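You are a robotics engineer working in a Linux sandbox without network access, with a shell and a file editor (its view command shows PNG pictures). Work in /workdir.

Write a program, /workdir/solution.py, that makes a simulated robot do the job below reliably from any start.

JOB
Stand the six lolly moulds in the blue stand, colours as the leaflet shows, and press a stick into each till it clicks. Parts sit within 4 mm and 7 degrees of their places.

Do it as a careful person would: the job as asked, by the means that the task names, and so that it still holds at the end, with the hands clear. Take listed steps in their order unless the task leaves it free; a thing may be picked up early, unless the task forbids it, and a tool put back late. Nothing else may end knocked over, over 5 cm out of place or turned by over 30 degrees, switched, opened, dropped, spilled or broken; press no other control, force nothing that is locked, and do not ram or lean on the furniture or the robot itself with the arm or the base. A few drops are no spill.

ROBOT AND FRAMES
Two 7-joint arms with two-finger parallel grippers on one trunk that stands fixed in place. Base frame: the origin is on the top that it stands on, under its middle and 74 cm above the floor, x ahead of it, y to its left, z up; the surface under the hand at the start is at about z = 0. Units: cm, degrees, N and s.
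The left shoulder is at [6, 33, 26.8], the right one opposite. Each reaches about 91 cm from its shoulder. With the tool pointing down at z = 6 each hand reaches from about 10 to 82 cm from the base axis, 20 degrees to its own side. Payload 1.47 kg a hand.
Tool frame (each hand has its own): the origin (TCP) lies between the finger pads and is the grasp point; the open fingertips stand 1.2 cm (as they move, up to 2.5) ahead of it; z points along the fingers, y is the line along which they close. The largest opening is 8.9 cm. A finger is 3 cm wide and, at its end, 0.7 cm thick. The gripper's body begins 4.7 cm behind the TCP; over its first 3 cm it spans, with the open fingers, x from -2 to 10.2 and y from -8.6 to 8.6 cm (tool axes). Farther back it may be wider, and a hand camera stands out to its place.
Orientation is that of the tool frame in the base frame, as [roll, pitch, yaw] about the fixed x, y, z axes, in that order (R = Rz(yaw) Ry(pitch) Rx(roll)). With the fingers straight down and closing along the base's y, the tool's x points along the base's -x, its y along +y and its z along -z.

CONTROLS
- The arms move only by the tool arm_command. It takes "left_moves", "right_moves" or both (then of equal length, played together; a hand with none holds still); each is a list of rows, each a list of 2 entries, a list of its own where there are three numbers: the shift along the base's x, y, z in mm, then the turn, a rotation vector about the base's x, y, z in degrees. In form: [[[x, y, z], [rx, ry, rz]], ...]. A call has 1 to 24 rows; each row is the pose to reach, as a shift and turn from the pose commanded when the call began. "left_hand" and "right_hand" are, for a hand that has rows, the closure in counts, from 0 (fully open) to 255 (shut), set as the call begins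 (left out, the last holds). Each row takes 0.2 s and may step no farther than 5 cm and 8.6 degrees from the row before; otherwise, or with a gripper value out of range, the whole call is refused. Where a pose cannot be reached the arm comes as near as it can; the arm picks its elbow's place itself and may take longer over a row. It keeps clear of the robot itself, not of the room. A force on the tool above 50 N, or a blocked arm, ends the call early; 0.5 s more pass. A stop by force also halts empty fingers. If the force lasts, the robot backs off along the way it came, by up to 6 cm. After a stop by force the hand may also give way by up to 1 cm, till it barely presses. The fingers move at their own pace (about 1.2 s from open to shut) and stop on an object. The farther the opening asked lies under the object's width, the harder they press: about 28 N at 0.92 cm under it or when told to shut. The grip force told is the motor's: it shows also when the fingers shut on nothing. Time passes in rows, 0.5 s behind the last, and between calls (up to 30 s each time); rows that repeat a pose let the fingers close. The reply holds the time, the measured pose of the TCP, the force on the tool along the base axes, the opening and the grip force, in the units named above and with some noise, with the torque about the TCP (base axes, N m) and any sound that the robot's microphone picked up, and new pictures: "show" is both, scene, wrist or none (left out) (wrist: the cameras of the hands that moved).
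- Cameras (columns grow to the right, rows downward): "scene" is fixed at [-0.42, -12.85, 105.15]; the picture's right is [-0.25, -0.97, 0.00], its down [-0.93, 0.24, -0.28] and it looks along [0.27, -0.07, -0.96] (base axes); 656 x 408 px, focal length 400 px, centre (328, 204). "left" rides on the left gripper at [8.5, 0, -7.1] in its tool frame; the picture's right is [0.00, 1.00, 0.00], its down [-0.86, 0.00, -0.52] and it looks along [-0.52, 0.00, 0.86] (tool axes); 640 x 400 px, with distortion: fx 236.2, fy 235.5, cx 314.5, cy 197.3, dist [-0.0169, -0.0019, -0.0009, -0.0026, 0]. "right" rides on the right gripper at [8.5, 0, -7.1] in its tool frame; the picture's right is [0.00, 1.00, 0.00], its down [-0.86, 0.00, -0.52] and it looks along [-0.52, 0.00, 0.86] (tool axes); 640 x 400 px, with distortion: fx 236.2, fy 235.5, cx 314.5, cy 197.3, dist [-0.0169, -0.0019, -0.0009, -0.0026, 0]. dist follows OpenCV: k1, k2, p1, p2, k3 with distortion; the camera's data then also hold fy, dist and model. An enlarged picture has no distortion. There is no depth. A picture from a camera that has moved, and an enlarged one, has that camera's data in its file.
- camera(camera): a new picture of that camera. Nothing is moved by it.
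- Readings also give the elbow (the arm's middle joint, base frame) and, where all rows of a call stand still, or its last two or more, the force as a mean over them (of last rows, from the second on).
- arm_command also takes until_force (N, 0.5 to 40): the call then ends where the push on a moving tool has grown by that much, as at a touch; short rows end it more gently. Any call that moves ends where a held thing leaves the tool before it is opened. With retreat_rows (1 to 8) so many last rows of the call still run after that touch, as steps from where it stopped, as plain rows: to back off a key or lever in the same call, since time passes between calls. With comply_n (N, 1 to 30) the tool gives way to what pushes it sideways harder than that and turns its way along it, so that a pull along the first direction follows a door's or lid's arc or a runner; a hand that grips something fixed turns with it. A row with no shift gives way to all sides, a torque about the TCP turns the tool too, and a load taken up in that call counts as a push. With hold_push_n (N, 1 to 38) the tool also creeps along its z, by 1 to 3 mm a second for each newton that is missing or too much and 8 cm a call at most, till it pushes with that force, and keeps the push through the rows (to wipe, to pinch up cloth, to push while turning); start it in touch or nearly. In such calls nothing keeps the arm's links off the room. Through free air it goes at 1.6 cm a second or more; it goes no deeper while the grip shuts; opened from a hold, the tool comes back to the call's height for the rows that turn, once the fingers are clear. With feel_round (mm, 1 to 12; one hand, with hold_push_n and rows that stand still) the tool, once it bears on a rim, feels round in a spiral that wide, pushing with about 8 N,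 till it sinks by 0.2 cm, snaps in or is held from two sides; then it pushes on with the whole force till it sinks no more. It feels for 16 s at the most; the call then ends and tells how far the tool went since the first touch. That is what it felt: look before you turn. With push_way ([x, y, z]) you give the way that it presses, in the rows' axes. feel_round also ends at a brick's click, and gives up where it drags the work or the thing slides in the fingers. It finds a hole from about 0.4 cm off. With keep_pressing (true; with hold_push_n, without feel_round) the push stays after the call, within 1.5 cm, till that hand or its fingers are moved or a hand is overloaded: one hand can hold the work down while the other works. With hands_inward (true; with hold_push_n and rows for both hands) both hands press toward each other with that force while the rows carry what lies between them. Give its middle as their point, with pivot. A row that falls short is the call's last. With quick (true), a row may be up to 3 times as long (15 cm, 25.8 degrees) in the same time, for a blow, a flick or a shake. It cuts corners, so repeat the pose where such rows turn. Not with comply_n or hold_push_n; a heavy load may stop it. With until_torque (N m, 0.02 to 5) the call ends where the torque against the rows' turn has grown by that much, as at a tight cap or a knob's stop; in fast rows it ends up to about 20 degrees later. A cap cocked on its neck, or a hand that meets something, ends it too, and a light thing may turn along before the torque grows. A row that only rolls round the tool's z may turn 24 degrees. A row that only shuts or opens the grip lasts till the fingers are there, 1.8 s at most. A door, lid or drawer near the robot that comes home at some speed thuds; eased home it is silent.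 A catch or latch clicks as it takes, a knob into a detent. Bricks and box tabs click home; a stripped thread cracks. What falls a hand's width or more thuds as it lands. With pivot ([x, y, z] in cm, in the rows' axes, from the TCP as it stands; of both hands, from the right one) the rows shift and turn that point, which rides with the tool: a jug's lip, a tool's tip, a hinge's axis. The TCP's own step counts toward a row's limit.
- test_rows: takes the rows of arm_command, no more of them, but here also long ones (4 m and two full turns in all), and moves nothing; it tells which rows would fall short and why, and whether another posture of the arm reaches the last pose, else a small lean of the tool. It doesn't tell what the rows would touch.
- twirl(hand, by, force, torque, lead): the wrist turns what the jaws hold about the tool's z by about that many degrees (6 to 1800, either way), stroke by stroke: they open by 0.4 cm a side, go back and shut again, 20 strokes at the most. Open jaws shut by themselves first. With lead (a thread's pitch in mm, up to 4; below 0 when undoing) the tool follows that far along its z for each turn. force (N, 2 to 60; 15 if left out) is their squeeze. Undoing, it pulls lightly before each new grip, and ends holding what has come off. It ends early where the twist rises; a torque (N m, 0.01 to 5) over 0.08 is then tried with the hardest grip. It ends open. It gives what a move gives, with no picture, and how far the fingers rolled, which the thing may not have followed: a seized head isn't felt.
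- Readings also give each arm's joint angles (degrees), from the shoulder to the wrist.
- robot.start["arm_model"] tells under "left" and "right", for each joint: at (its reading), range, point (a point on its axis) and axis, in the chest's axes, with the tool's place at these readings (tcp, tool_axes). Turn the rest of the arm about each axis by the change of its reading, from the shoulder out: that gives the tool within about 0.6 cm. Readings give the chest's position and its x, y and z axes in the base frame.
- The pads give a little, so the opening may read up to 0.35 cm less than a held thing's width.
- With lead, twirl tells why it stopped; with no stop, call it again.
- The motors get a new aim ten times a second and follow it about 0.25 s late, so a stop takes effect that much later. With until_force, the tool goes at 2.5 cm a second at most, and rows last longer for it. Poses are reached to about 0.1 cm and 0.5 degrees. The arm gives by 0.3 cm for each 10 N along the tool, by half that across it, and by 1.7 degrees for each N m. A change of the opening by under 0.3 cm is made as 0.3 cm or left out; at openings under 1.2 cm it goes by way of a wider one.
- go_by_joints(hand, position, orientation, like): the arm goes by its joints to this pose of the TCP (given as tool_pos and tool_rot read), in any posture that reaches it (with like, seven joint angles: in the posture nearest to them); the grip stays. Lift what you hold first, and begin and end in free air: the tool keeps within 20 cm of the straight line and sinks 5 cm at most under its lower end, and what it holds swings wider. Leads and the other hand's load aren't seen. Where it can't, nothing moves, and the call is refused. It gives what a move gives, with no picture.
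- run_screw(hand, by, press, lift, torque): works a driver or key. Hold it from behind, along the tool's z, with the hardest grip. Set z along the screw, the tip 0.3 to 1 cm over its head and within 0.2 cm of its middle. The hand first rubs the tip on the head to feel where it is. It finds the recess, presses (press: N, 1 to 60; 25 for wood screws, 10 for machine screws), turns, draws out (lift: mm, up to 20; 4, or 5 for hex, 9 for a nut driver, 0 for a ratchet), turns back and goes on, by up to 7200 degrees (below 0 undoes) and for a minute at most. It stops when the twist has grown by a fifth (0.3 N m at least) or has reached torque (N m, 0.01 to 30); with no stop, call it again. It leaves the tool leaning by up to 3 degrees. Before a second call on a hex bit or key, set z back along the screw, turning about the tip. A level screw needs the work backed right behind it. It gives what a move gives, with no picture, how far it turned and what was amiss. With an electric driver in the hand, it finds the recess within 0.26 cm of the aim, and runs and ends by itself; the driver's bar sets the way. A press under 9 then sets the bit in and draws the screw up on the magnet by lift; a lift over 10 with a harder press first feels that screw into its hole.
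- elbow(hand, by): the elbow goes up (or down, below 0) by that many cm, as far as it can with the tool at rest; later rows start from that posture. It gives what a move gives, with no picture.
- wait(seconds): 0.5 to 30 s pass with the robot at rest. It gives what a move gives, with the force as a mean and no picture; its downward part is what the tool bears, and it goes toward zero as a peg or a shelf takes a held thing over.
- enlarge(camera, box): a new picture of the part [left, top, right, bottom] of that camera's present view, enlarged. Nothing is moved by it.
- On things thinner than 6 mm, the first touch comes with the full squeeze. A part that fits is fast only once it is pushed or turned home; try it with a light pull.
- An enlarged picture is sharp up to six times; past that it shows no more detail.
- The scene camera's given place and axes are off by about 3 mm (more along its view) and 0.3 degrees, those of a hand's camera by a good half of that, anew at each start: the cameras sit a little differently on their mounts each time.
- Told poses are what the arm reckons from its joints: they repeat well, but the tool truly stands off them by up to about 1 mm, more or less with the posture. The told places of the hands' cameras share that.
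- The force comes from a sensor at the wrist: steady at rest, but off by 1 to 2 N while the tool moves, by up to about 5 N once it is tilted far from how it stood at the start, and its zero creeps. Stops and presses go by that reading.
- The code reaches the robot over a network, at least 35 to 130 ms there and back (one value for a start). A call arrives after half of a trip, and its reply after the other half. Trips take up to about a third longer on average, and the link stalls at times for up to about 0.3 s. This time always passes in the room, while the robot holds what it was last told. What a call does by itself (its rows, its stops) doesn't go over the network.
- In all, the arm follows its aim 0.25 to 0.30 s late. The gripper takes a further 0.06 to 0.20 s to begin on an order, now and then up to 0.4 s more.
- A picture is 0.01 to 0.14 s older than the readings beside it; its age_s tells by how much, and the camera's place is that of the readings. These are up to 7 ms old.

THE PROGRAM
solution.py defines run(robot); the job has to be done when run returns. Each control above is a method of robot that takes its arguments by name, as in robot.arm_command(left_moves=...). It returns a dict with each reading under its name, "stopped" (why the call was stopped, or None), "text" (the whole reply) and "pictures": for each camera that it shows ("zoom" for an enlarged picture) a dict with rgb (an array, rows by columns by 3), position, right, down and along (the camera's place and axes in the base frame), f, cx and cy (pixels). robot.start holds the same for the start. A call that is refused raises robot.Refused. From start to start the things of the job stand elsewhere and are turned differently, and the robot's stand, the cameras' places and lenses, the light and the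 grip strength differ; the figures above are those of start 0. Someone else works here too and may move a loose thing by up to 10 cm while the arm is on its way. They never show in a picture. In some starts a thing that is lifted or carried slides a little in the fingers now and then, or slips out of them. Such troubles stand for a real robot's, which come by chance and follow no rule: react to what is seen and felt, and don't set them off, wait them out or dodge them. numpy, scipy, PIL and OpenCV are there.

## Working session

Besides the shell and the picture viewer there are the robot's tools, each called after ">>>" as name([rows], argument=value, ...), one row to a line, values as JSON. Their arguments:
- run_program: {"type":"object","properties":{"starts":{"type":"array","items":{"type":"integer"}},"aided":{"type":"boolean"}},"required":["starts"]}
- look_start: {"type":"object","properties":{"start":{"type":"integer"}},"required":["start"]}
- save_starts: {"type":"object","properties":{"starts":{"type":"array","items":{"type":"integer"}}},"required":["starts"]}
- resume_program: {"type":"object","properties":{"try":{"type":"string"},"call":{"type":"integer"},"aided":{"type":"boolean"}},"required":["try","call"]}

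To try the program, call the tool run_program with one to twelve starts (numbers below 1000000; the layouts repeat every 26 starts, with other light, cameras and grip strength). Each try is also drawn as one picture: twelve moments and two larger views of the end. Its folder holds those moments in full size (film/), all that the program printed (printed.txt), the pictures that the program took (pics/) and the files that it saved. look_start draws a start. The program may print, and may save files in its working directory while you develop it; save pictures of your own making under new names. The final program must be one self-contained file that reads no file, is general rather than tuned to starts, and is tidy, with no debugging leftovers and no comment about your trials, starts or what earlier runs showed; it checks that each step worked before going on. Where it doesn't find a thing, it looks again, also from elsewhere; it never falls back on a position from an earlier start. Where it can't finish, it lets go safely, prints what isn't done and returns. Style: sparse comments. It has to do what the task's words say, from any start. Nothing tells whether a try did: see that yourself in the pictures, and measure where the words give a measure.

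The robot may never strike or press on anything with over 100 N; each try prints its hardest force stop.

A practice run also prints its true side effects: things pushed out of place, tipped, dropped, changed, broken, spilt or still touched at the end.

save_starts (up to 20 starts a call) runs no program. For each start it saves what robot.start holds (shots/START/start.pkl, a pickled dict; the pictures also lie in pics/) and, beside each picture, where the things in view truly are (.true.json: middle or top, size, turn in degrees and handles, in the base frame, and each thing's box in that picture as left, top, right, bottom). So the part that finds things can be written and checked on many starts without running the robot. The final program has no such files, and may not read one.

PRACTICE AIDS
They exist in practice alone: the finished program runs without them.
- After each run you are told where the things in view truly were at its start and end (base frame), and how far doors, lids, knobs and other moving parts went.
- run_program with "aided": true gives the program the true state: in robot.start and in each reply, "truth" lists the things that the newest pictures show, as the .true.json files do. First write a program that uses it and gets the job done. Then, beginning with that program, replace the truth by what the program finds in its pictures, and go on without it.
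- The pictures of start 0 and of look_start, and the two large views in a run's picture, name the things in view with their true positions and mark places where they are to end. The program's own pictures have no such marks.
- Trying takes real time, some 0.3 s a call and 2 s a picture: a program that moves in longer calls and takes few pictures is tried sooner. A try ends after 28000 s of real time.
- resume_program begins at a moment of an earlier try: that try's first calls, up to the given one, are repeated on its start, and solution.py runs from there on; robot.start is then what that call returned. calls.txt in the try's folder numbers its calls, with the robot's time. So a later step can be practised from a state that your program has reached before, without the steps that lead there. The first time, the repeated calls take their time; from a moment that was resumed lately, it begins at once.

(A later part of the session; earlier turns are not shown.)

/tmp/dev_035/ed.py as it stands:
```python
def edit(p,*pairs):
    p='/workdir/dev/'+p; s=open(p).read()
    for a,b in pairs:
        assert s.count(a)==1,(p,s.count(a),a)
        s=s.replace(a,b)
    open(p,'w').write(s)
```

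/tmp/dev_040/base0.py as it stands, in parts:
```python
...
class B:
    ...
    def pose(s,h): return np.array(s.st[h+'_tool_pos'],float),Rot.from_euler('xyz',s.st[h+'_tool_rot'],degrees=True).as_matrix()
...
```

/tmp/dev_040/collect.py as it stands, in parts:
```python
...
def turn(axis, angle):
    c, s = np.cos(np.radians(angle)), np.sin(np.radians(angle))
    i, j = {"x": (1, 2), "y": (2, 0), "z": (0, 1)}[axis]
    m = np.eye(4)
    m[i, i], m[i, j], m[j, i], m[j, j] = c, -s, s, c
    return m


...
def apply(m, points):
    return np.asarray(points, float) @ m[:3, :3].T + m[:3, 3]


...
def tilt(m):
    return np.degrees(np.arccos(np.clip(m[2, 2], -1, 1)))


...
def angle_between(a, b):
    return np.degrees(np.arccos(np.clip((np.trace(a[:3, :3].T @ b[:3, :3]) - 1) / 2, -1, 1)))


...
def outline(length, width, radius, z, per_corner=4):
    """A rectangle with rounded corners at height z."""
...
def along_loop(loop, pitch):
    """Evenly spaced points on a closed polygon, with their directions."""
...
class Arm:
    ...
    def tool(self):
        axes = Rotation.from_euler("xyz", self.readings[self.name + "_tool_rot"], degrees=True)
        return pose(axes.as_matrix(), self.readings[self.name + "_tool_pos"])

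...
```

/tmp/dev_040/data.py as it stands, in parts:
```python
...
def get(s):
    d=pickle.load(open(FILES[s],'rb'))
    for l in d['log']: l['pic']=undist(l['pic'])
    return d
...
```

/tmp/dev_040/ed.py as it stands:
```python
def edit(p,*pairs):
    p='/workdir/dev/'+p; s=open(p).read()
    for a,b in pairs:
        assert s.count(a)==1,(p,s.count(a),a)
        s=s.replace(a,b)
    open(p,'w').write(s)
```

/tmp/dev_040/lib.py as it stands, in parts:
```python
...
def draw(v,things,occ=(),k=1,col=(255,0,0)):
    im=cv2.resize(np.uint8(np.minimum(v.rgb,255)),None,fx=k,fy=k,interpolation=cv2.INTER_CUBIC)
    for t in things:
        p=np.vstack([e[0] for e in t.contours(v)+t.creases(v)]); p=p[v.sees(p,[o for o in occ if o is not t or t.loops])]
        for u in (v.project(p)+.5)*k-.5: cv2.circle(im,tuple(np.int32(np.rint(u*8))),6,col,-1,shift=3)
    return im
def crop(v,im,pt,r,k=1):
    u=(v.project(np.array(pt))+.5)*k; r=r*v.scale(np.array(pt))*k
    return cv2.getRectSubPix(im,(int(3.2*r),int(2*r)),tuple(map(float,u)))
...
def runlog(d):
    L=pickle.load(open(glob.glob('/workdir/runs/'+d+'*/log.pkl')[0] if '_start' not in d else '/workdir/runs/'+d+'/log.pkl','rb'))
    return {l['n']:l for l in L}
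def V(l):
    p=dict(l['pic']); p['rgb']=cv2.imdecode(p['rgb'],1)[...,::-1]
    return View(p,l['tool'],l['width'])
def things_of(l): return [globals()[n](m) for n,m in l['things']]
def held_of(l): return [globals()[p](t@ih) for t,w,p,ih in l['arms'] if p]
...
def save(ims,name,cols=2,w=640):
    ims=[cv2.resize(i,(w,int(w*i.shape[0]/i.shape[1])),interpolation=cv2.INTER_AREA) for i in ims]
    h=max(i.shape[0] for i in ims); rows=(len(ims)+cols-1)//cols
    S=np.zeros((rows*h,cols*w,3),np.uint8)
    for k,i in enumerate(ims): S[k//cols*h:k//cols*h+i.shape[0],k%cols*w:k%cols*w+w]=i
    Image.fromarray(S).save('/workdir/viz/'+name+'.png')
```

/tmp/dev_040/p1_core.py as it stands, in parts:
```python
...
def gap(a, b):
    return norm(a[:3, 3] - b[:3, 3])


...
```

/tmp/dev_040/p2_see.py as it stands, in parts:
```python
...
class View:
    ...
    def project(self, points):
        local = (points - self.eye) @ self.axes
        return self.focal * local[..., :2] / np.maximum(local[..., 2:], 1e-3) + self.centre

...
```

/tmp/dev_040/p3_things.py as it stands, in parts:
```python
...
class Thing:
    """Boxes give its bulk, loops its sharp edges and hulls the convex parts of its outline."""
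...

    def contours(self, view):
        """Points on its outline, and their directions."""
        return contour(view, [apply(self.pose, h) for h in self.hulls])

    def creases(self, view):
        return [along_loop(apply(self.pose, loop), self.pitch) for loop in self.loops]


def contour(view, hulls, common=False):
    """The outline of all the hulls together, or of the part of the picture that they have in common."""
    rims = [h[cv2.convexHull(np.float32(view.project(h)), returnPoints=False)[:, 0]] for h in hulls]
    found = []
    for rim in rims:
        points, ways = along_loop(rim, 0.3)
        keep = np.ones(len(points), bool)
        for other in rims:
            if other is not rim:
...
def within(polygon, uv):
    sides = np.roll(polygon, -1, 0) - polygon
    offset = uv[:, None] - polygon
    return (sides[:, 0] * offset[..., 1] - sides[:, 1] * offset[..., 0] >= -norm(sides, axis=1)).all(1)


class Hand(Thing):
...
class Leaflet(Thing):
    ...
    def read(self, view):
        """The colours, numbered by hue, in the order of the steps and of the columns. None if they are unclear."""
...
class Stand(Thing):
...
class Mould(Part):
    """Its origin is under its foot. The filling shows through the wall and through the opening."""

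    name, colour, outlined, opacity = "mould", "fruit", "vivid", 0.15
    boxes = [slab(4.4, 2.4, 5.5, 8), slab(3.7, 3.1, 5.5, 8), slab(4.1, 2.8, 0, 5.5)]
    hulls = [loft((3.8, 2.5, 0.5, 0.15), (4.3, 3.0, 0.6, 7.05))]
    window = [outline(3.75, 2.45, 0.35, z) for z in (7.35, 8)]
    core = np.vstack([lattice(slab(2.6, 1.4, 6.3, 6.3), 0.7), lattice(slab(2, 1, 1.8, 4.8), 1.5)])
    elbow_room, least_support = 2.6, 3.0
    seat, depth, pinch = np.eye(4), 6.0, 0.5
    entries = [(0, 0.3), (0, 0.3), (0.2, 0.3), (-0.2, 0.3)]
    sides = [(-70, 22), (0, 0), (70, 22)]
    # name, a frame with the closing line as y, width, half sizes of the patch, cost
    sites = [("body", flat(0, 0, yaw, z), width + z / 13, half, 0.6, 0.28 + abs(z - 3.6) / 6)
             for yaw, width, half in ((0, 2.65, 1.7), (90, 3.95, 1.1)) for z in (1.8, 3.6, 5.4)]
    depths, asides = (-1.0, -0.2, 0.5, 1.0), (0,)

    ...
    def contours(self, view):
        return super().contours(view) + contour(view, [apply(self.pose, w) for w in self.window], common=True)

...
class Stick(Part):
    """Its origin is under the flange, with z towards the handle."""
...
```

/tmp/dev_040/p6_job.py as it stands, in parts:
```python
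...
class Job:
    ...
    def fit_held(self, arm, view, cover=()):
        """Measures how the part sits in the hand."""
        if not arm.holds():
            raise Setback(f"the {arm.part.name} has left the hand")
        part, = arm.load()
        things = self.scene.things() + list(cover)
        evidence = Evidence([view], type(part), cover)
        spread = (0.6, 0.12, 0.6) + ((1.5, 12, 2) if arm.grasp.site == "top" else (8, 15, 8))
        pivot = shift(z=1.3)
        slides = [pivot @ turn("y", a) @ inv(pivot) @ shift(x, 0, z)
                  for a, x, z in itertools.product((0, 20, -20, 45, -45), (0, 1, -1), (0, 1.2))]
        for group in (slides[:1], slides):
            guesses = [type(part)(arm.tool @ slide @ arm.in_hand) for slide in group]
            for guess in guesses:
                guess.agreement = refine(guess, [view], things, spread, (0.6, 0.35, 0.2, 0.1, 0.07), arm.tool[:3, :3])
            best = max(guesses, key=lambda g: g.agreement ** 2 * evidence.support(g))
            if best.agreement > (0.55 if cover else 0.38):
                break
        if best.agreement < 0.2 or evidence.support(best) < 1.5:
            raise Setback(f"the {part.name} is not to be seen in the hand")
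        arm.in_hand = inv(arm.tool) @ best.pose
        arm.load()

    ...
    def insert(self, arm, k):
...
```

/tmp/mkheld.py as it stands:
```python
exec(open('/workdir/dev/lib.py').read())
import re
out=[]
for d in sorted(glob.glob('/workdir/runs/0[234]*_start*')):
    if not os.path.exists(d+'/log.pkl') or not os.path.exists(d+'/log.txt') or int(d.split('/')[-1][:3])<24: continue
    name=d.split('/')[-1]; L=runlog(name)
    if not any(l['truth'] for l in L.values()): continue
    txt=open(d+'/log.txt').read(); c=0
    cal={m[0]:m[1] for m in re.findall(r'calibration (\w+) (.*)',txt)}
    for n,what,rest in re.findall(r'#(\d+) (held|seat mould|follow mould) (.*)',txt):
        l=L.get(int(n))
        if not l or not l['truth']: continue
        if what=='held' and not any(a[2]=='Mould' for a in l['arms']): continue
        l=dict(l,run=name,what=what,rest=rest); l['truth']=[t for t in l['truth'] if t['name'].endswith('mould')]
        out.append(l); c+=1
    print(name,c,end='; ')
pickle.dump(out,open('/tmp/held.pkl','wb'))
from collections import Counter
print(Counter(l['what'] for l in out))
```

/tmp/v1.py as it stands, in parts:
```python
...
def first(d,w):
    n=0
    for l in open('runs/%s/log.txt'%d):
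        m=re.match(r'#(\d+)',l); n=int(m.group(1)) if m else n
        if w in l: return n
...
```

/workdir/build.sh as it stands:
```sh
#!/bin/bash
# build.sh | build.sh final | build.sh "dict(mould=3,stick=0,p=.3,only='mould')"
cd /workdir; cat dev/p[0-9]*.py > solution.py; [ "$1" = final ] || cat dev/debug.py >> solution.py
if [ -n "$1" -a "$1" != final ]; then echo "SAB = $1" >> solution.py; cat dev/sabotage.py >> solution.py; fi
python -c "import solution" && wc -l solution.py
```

```bash
cd /workdir && cat > dev/collar.py <<'E'
exec(open('/workdir/dev/lib.py').read())
D=pickle.load(open('/tmp/held.pkl','rb')); variant=sys.argv[1]; which=sys.argv[2:]
def base(self,view): return Thing.contours(self,view) + contour(view, [apply(self.pose, w) for w in self.window], common=True)
def near(self,view):
    points, ways = along_loop(outline(4.3, 3.0, 0.6, 7.05), 0.3)
    sight = apply(inv(self.pose), view.eye) - points
    facing = (np.cross(sight, ways)[:, 2] > 0.2 * norm(sight, axis=1)) & (sight[:, 2] > 0)
    return [(apply(self.pose, points[facing]), ways[facing] @ self.pose[:3, :3].T)]
def v2(self,view):
    (p,w),*rest=base(self,view)
    top=apply(self.pose,outline(4.3,3.0,0.6,8)); rim=top[cv2.convexHull(np.float32(view.project(top)), returnPoints=False)[:, 0]]
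    loc=apply(inv(self.pose),p); eye=apply(inv(self.pose),view.eye)
    hid=(loc[:,2]>7.04)&(eye[2]>7.05)&~within(view.project(rim),view.project(p))&(norm(loc[:,:2]-eye[:2],axis=1)>norm(eye[:2]))
    return [(p[~hid],w[~hid]),*rest]+near(self,view)
if variant!='own': Mould.contours={'0':base,'1':lambda s,v:base(s,v)+near(s,v),'2':v2}[variant]
class A: pass
res=[]
for l in D:
    if l['what'].split()[0] not in which or not l['truth']: continue
    v=V(l); things=things_of(l); calls=[]
    if l['what']=='held':
        name,site=l['rest'].split()[:2]; t,w,p,ih=l['arms'][name=='right']
        if p!='Mould': continue
        arm=A(); arm.tool,arm.in_hand,arm.part=t,ih,Mould(t@ih); arm.holds=lambda:True; arm.grasp=A(); arm.grasp.site=site
        def load(): arm.part.pose=arm.tool@arm.in_hand; return [arm.part]
        arm.load=load; job=A(); job.scene=A(); job.scene.things=lambda:things
        _r=refine
        def refine(*a,**k): r=_r(*a,**k); calls.append(r); return r
        try: Job.fit_held(job,arm,v,[Hand(t,w)] if l['hand']!=name else ())
        except Setback: calls.append(-1)
        refine=_r; part=arm.part; q=calls[0] if calls[-1]>=0 else -1; tag='over' if l['hand']!=name else 'held'
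    else:
        ms=[m for m in things if isinstance(m,Mould)]
        if l['what']=='seat mould':
            st=[m for m in things if isinstance(m,Stand)][0]; part=Mould(st.pose@Stand.seats[int(l['rest'].split()[0])])
            q=refine(part,[v],[t for t in things if gap(t.pose,part.pose)>.5]+held_of(l),(0.15,0.15,0.1,1,1,3),(0.3,0.2,0.1,0.07)); tag='seat'
        else:
            at=np.array(list(map(float,l['rest'].split('(')[1].split()[:3]))); part=min(ms,key=lambda m:norm(m.pose[:3,3]-at))
            q=refine(part,[v],things,part.spread,(0.5,0.3,0.2,0.15)); tag='follow'
    t=min(l['truth'],key=lambda t:norm(part.middle-t['centre'])); e=part.middle-t['centre']
    res.append((tag,l['run'],l['n'],q,len(calls),*(l['tool'][:3,:3].T@e),norm(e[:2]),tilt(part.pose)-t['tilt']))
for tag in sorted({r[0] for r in res}):
    R=[r for r in res if r[0]==tag]; X=np.array([r[3:] for r in R]); ok=norm(X[:,2:5],axis=1)<1.5
    print(variant,tag,len(R),'q pct',np.percentile(X[:,0],[2,10,50]),'wide',(X[:,1]>1).sum(),'tool-frame mean',X[ok,2:5].mean(0),'sd',X[ok,2:5].std(0),'xy',np.percentile(X[ok,5],[50,90,98]),'tilt',np.percentile(np.abs(X[ok,6]),[50,90,98]))
    print('   bad:',[(r[1][:3]+'/'+r[1][9:],r[2],round(r[3],2),round(float(norm(r[5:8])),1),round(r[9])) for r in R if norm(r[5:8])>.45 or abs(r[9])>5 or r[3]<0][:14])
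E
(python3 dev/collar.py 0 held seat follow > /tmp/c0.txt 2>&1 &  python3 dev/collar.py 1 held seat follow > /tmp/c1.txt 2>&1; wait; python3 dev/collar.py 2 held seat follow > /tmp/c2.txt 2>&1); cat /tmp/c[012].txt | sed 's/np.float[0-9]*//g' | cut -c1-520
```

```text
0 follow 280 q pct [0.25 0.39 0.49] wide 0 tool-frame mean [-0.03  0.01  0.05] sd [0.12 0.06 0.15] xy [0.08 0.19 0.38] tilt [0.17 1.85 3.85]
   bad: [('024/13', 209, (0.55), 1.3, 36), ('024/25', 264, (0.45), 0.5, 0), ('024/8', 210, (0.25), 1.8, 4), ('024/8', 222, (0.16), 3.8, 48), ('024/8', 237, (0.15), 3.7, 48), ('024/8', 250, (0.23), 3.6, 48), ('024/8', 264, (0.11), 4.1, 42), ('024/8', 276, (0.34), 1.2, 15), ('024/8', 348, (0.39), 0.7, -133), ('024/8', 378, (0.14), 2.9, -97), ('026/57', 249, (0.47), 0.5, 1), ('026/69', 295, (0.56), 0.6, 5), ('039/46', 221, (0.54), 0.7, 2), ('039/46', 269, (0.38), 0.5, -1)]
0 held 196 q pct [0.31 0.37 0.48] wide 26 tool-frame mean [-0.01  0.01  0.18] sd [0.1  0.06 0.21] xy [0.08 0.2  0.67] tilt [ 0.54  1.84 18.32]
   bad: [('024/13', 292, (0.33), 1.1, 7), ('026/57', 203, (0.33), 0.5, 2), ('026/57', 991, (0.42), 0.6, 0), ('039/250', 68, (0.36), 0.6, 2), ('040/323', 599, (0.37), 0.5, 1), ('040/326', 177, (0.34), 0.5, 4), ('040/326', 181, (0.18), 0.9, 23), ('043/403', 134, (0.23), 1.0, 16), ('043/403', 141, (0.65), 1.0, -19), ('043/403', 145, (0.34), 1.0, -20), ('043/403', 148, (0.54), 1.0, -18), ('043/403', 152, (0.33), 1.0, -17), ('043/403', 155, (0.61), 1.0, -18), ('043/403', 159, (0.33), 1.0, -18)]
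0 over 45 q pct [0.3  0.33 0.45] wide 35 tool-frame mean [-0.01 -0.    0.06] sd [0.1  0.05 0.14] xy [0.08 0.23 0.35] tilt [0.46 2.29 5.21]
   bad: [('024/13', 219, (0.35), 0.1, 5), ('026/69', 107, (0.33), 0.8, -2), ('040/330', 214, (0.46), 0.3, 6)]
0 seat 365 q pct [0.24 0.34 0.43] wide 0 tool-frame mean [ 0.03  0.   -0.06] sd [0.07 0.06 0.07] xy [0.08 0.14 0.21] tilt [0.29 0.63 3.21]
   bad: []
1 follow 280 q pct [0.23 0.39 0.48] wide 0 tool-frame mean [-0.03  0.01  0.05] sd [0.12 0.06 0.17] xy [0.08 0.19 0.54] tilt [0.17 1.53 4.01]
   bad: [('024/0', 161, (0.49), 0.5, 1), ('024/13', 209, (0.53), 1.1, 41), ('024/14', 145, (0.49), 0.5, 3), ('024/25', 145, (0.47), 0.5, 0), ('024/25', 264, (0.45), 0.5, 0), ('024/8', 210, (0.21), 1.8, 4), ('024/8', 222, (0.16), 3.8, 48), ('024/8', 237, (0.13), 3.8, 46), ('024/8', 250, (0.21), 3.6, 48), ('024/8', 264, (0.13), 4.2, 42), ('024/8', 276, (0.34), 1.2, 16), ('024/8', 348, (0.37), 0.6, -131), ('024/8', 378, (0.11), 2.8, -98), ('026/53', 162, (0.57), 1.2, 11)]
1 held 196 q pct [0.33 0.38 0.48] wide 22 tool-frame mean [-0.01  0.    0.17] sd [0.08 0.05 0.22] xy [0.08 0.18 0.71] tilt [ 0.45  1.44 18.83]
   bad: [('024/13', 292, (0.36), 1.0, 20), ('026/57', 219, (0.37), 0.5, 0), ('040/326', 181, (0.27), 1.3, 23), ('043/403', 134, (0.27), 0.9, 17), ('043/403', 138, (0.34), 1.1, -17), ('043/403', 141, (0.68), 1.0, -20), ('043/403', 145, (0.4), 1.0, -20), ('043/403', 148, (0.57), 1.0, -18), ('043/403', 152, (0.38), 1.0, -17), ('043/403', 155, (0.66), 1.1, -18), ('043/403', 159, (0.38), 2.7, -18), ('043/403', 162, (0.59), 1.0, -19)]
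1 over 45 q pct [0.3  0.34 0.44] wide 36 tool-frame mean [-0.02 -0.    0.06] sd [0.12 0.05 0.14] xy [0.08 0.28 0.44] tilt [0.47 2.37 6.04]
   bad: [('024/13', 219, (0.33), 0.5, 3), ('040/326', 273, (0.48), 0.5, -8), ('040/330', 214, (0.46), 0.3, 6), ('040/46', 122, (0.42), 0.7, 1)]
1 seat 365 q pct [0.27 0.34 0.43] wide 0 tool-frame mean [ 0.03  0.   -0.06] sd [0.07 0.07 0.07] xy [0.08 0.15 0.21] tilt [0.3  0.64 3.18]
   bad: []
2 follow 280 q pct [0.23 0.39 0.49] wide 0 tool-frame mean [-0.02  0.01  0.05] sd [0.12 0.06 0.16] xy [0.08 0.18 0.5 ] tilt [0.17 1.46 3.69]
   bad: [('024/0', 161, (0.5), 0.5, 1), ('024/13', 209, (0.48), 1.2, 43), ('024/14', 145, (0.49), 0.5, 3), ('024/25', 145, (0.47), 0.5, 0), ('024/25', 264, (0.45), 0.5, 0), ('024/8', 210, (0.21), 1.8, 4), ('024/8', 222, (0.16), 3.8, 48), ('024/8', 237, (0.13), 3.7, 47), ('024/8', 250, (0.21), 3.6, 48), ('024/8', 264, (0.13), 4.2, 44), ('024/8', 276, (0.34), 1.2, 16), ('024/8', 348, (0.37), 0.6, -131), ('024/8', 378, (0.11), 2.8, -98), ('026/57', 249, (0.47), 0.5, 1)]
2 held 196 q pct [0.34 0.38 0.48] wide 20 tool-frame mean [-0.01  0.    0.14] sd [0.12 0.05 0.15] xy [0.08 0.17 0.67] tilt [ 0.44  1.1  17.8 ]
   bad: [('026/57', 219, (0.37), 0.5, 0), ('040/326', 181, (0.37), 1.1, 18), ('043/403', 141, (0.61), 1.0, -19), ('043/403', 145, (0.36), 1.0, -6), ('043/403', 148, (0.52), 0.9, -18), ('043/403', 155, (0.61), 1.0, -19), ('043/403', 162, (0.59), 1.0, -18)]
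2 over 45 q pct [0.3  0.34 0.44] wide 36 tool-frame mean [-0.02 -0.    0.05] sd [0.12 0.05 0.14] xy [0.08 0.28 0.44] tilt [0.47 2.37 6.04]
   bad: [('024/13', 219, (0.33), 0.5, 3), ('040/326', 273, (0.48), 0.5, -8), ('040/330', 214, (0.46), 0.3, 6), ('040/46', 122, (0.42), 0.7, 1)]
2 seat 365 q pct [0.27 0.34 0.43] wide 0 tool-frame mean [ 0.03  0.   -0.06] sd [0.07 0.07 0.07] xy [0.08 0.15 0.21] tilt [0.3  0.64 3.18]
   bad: []
```

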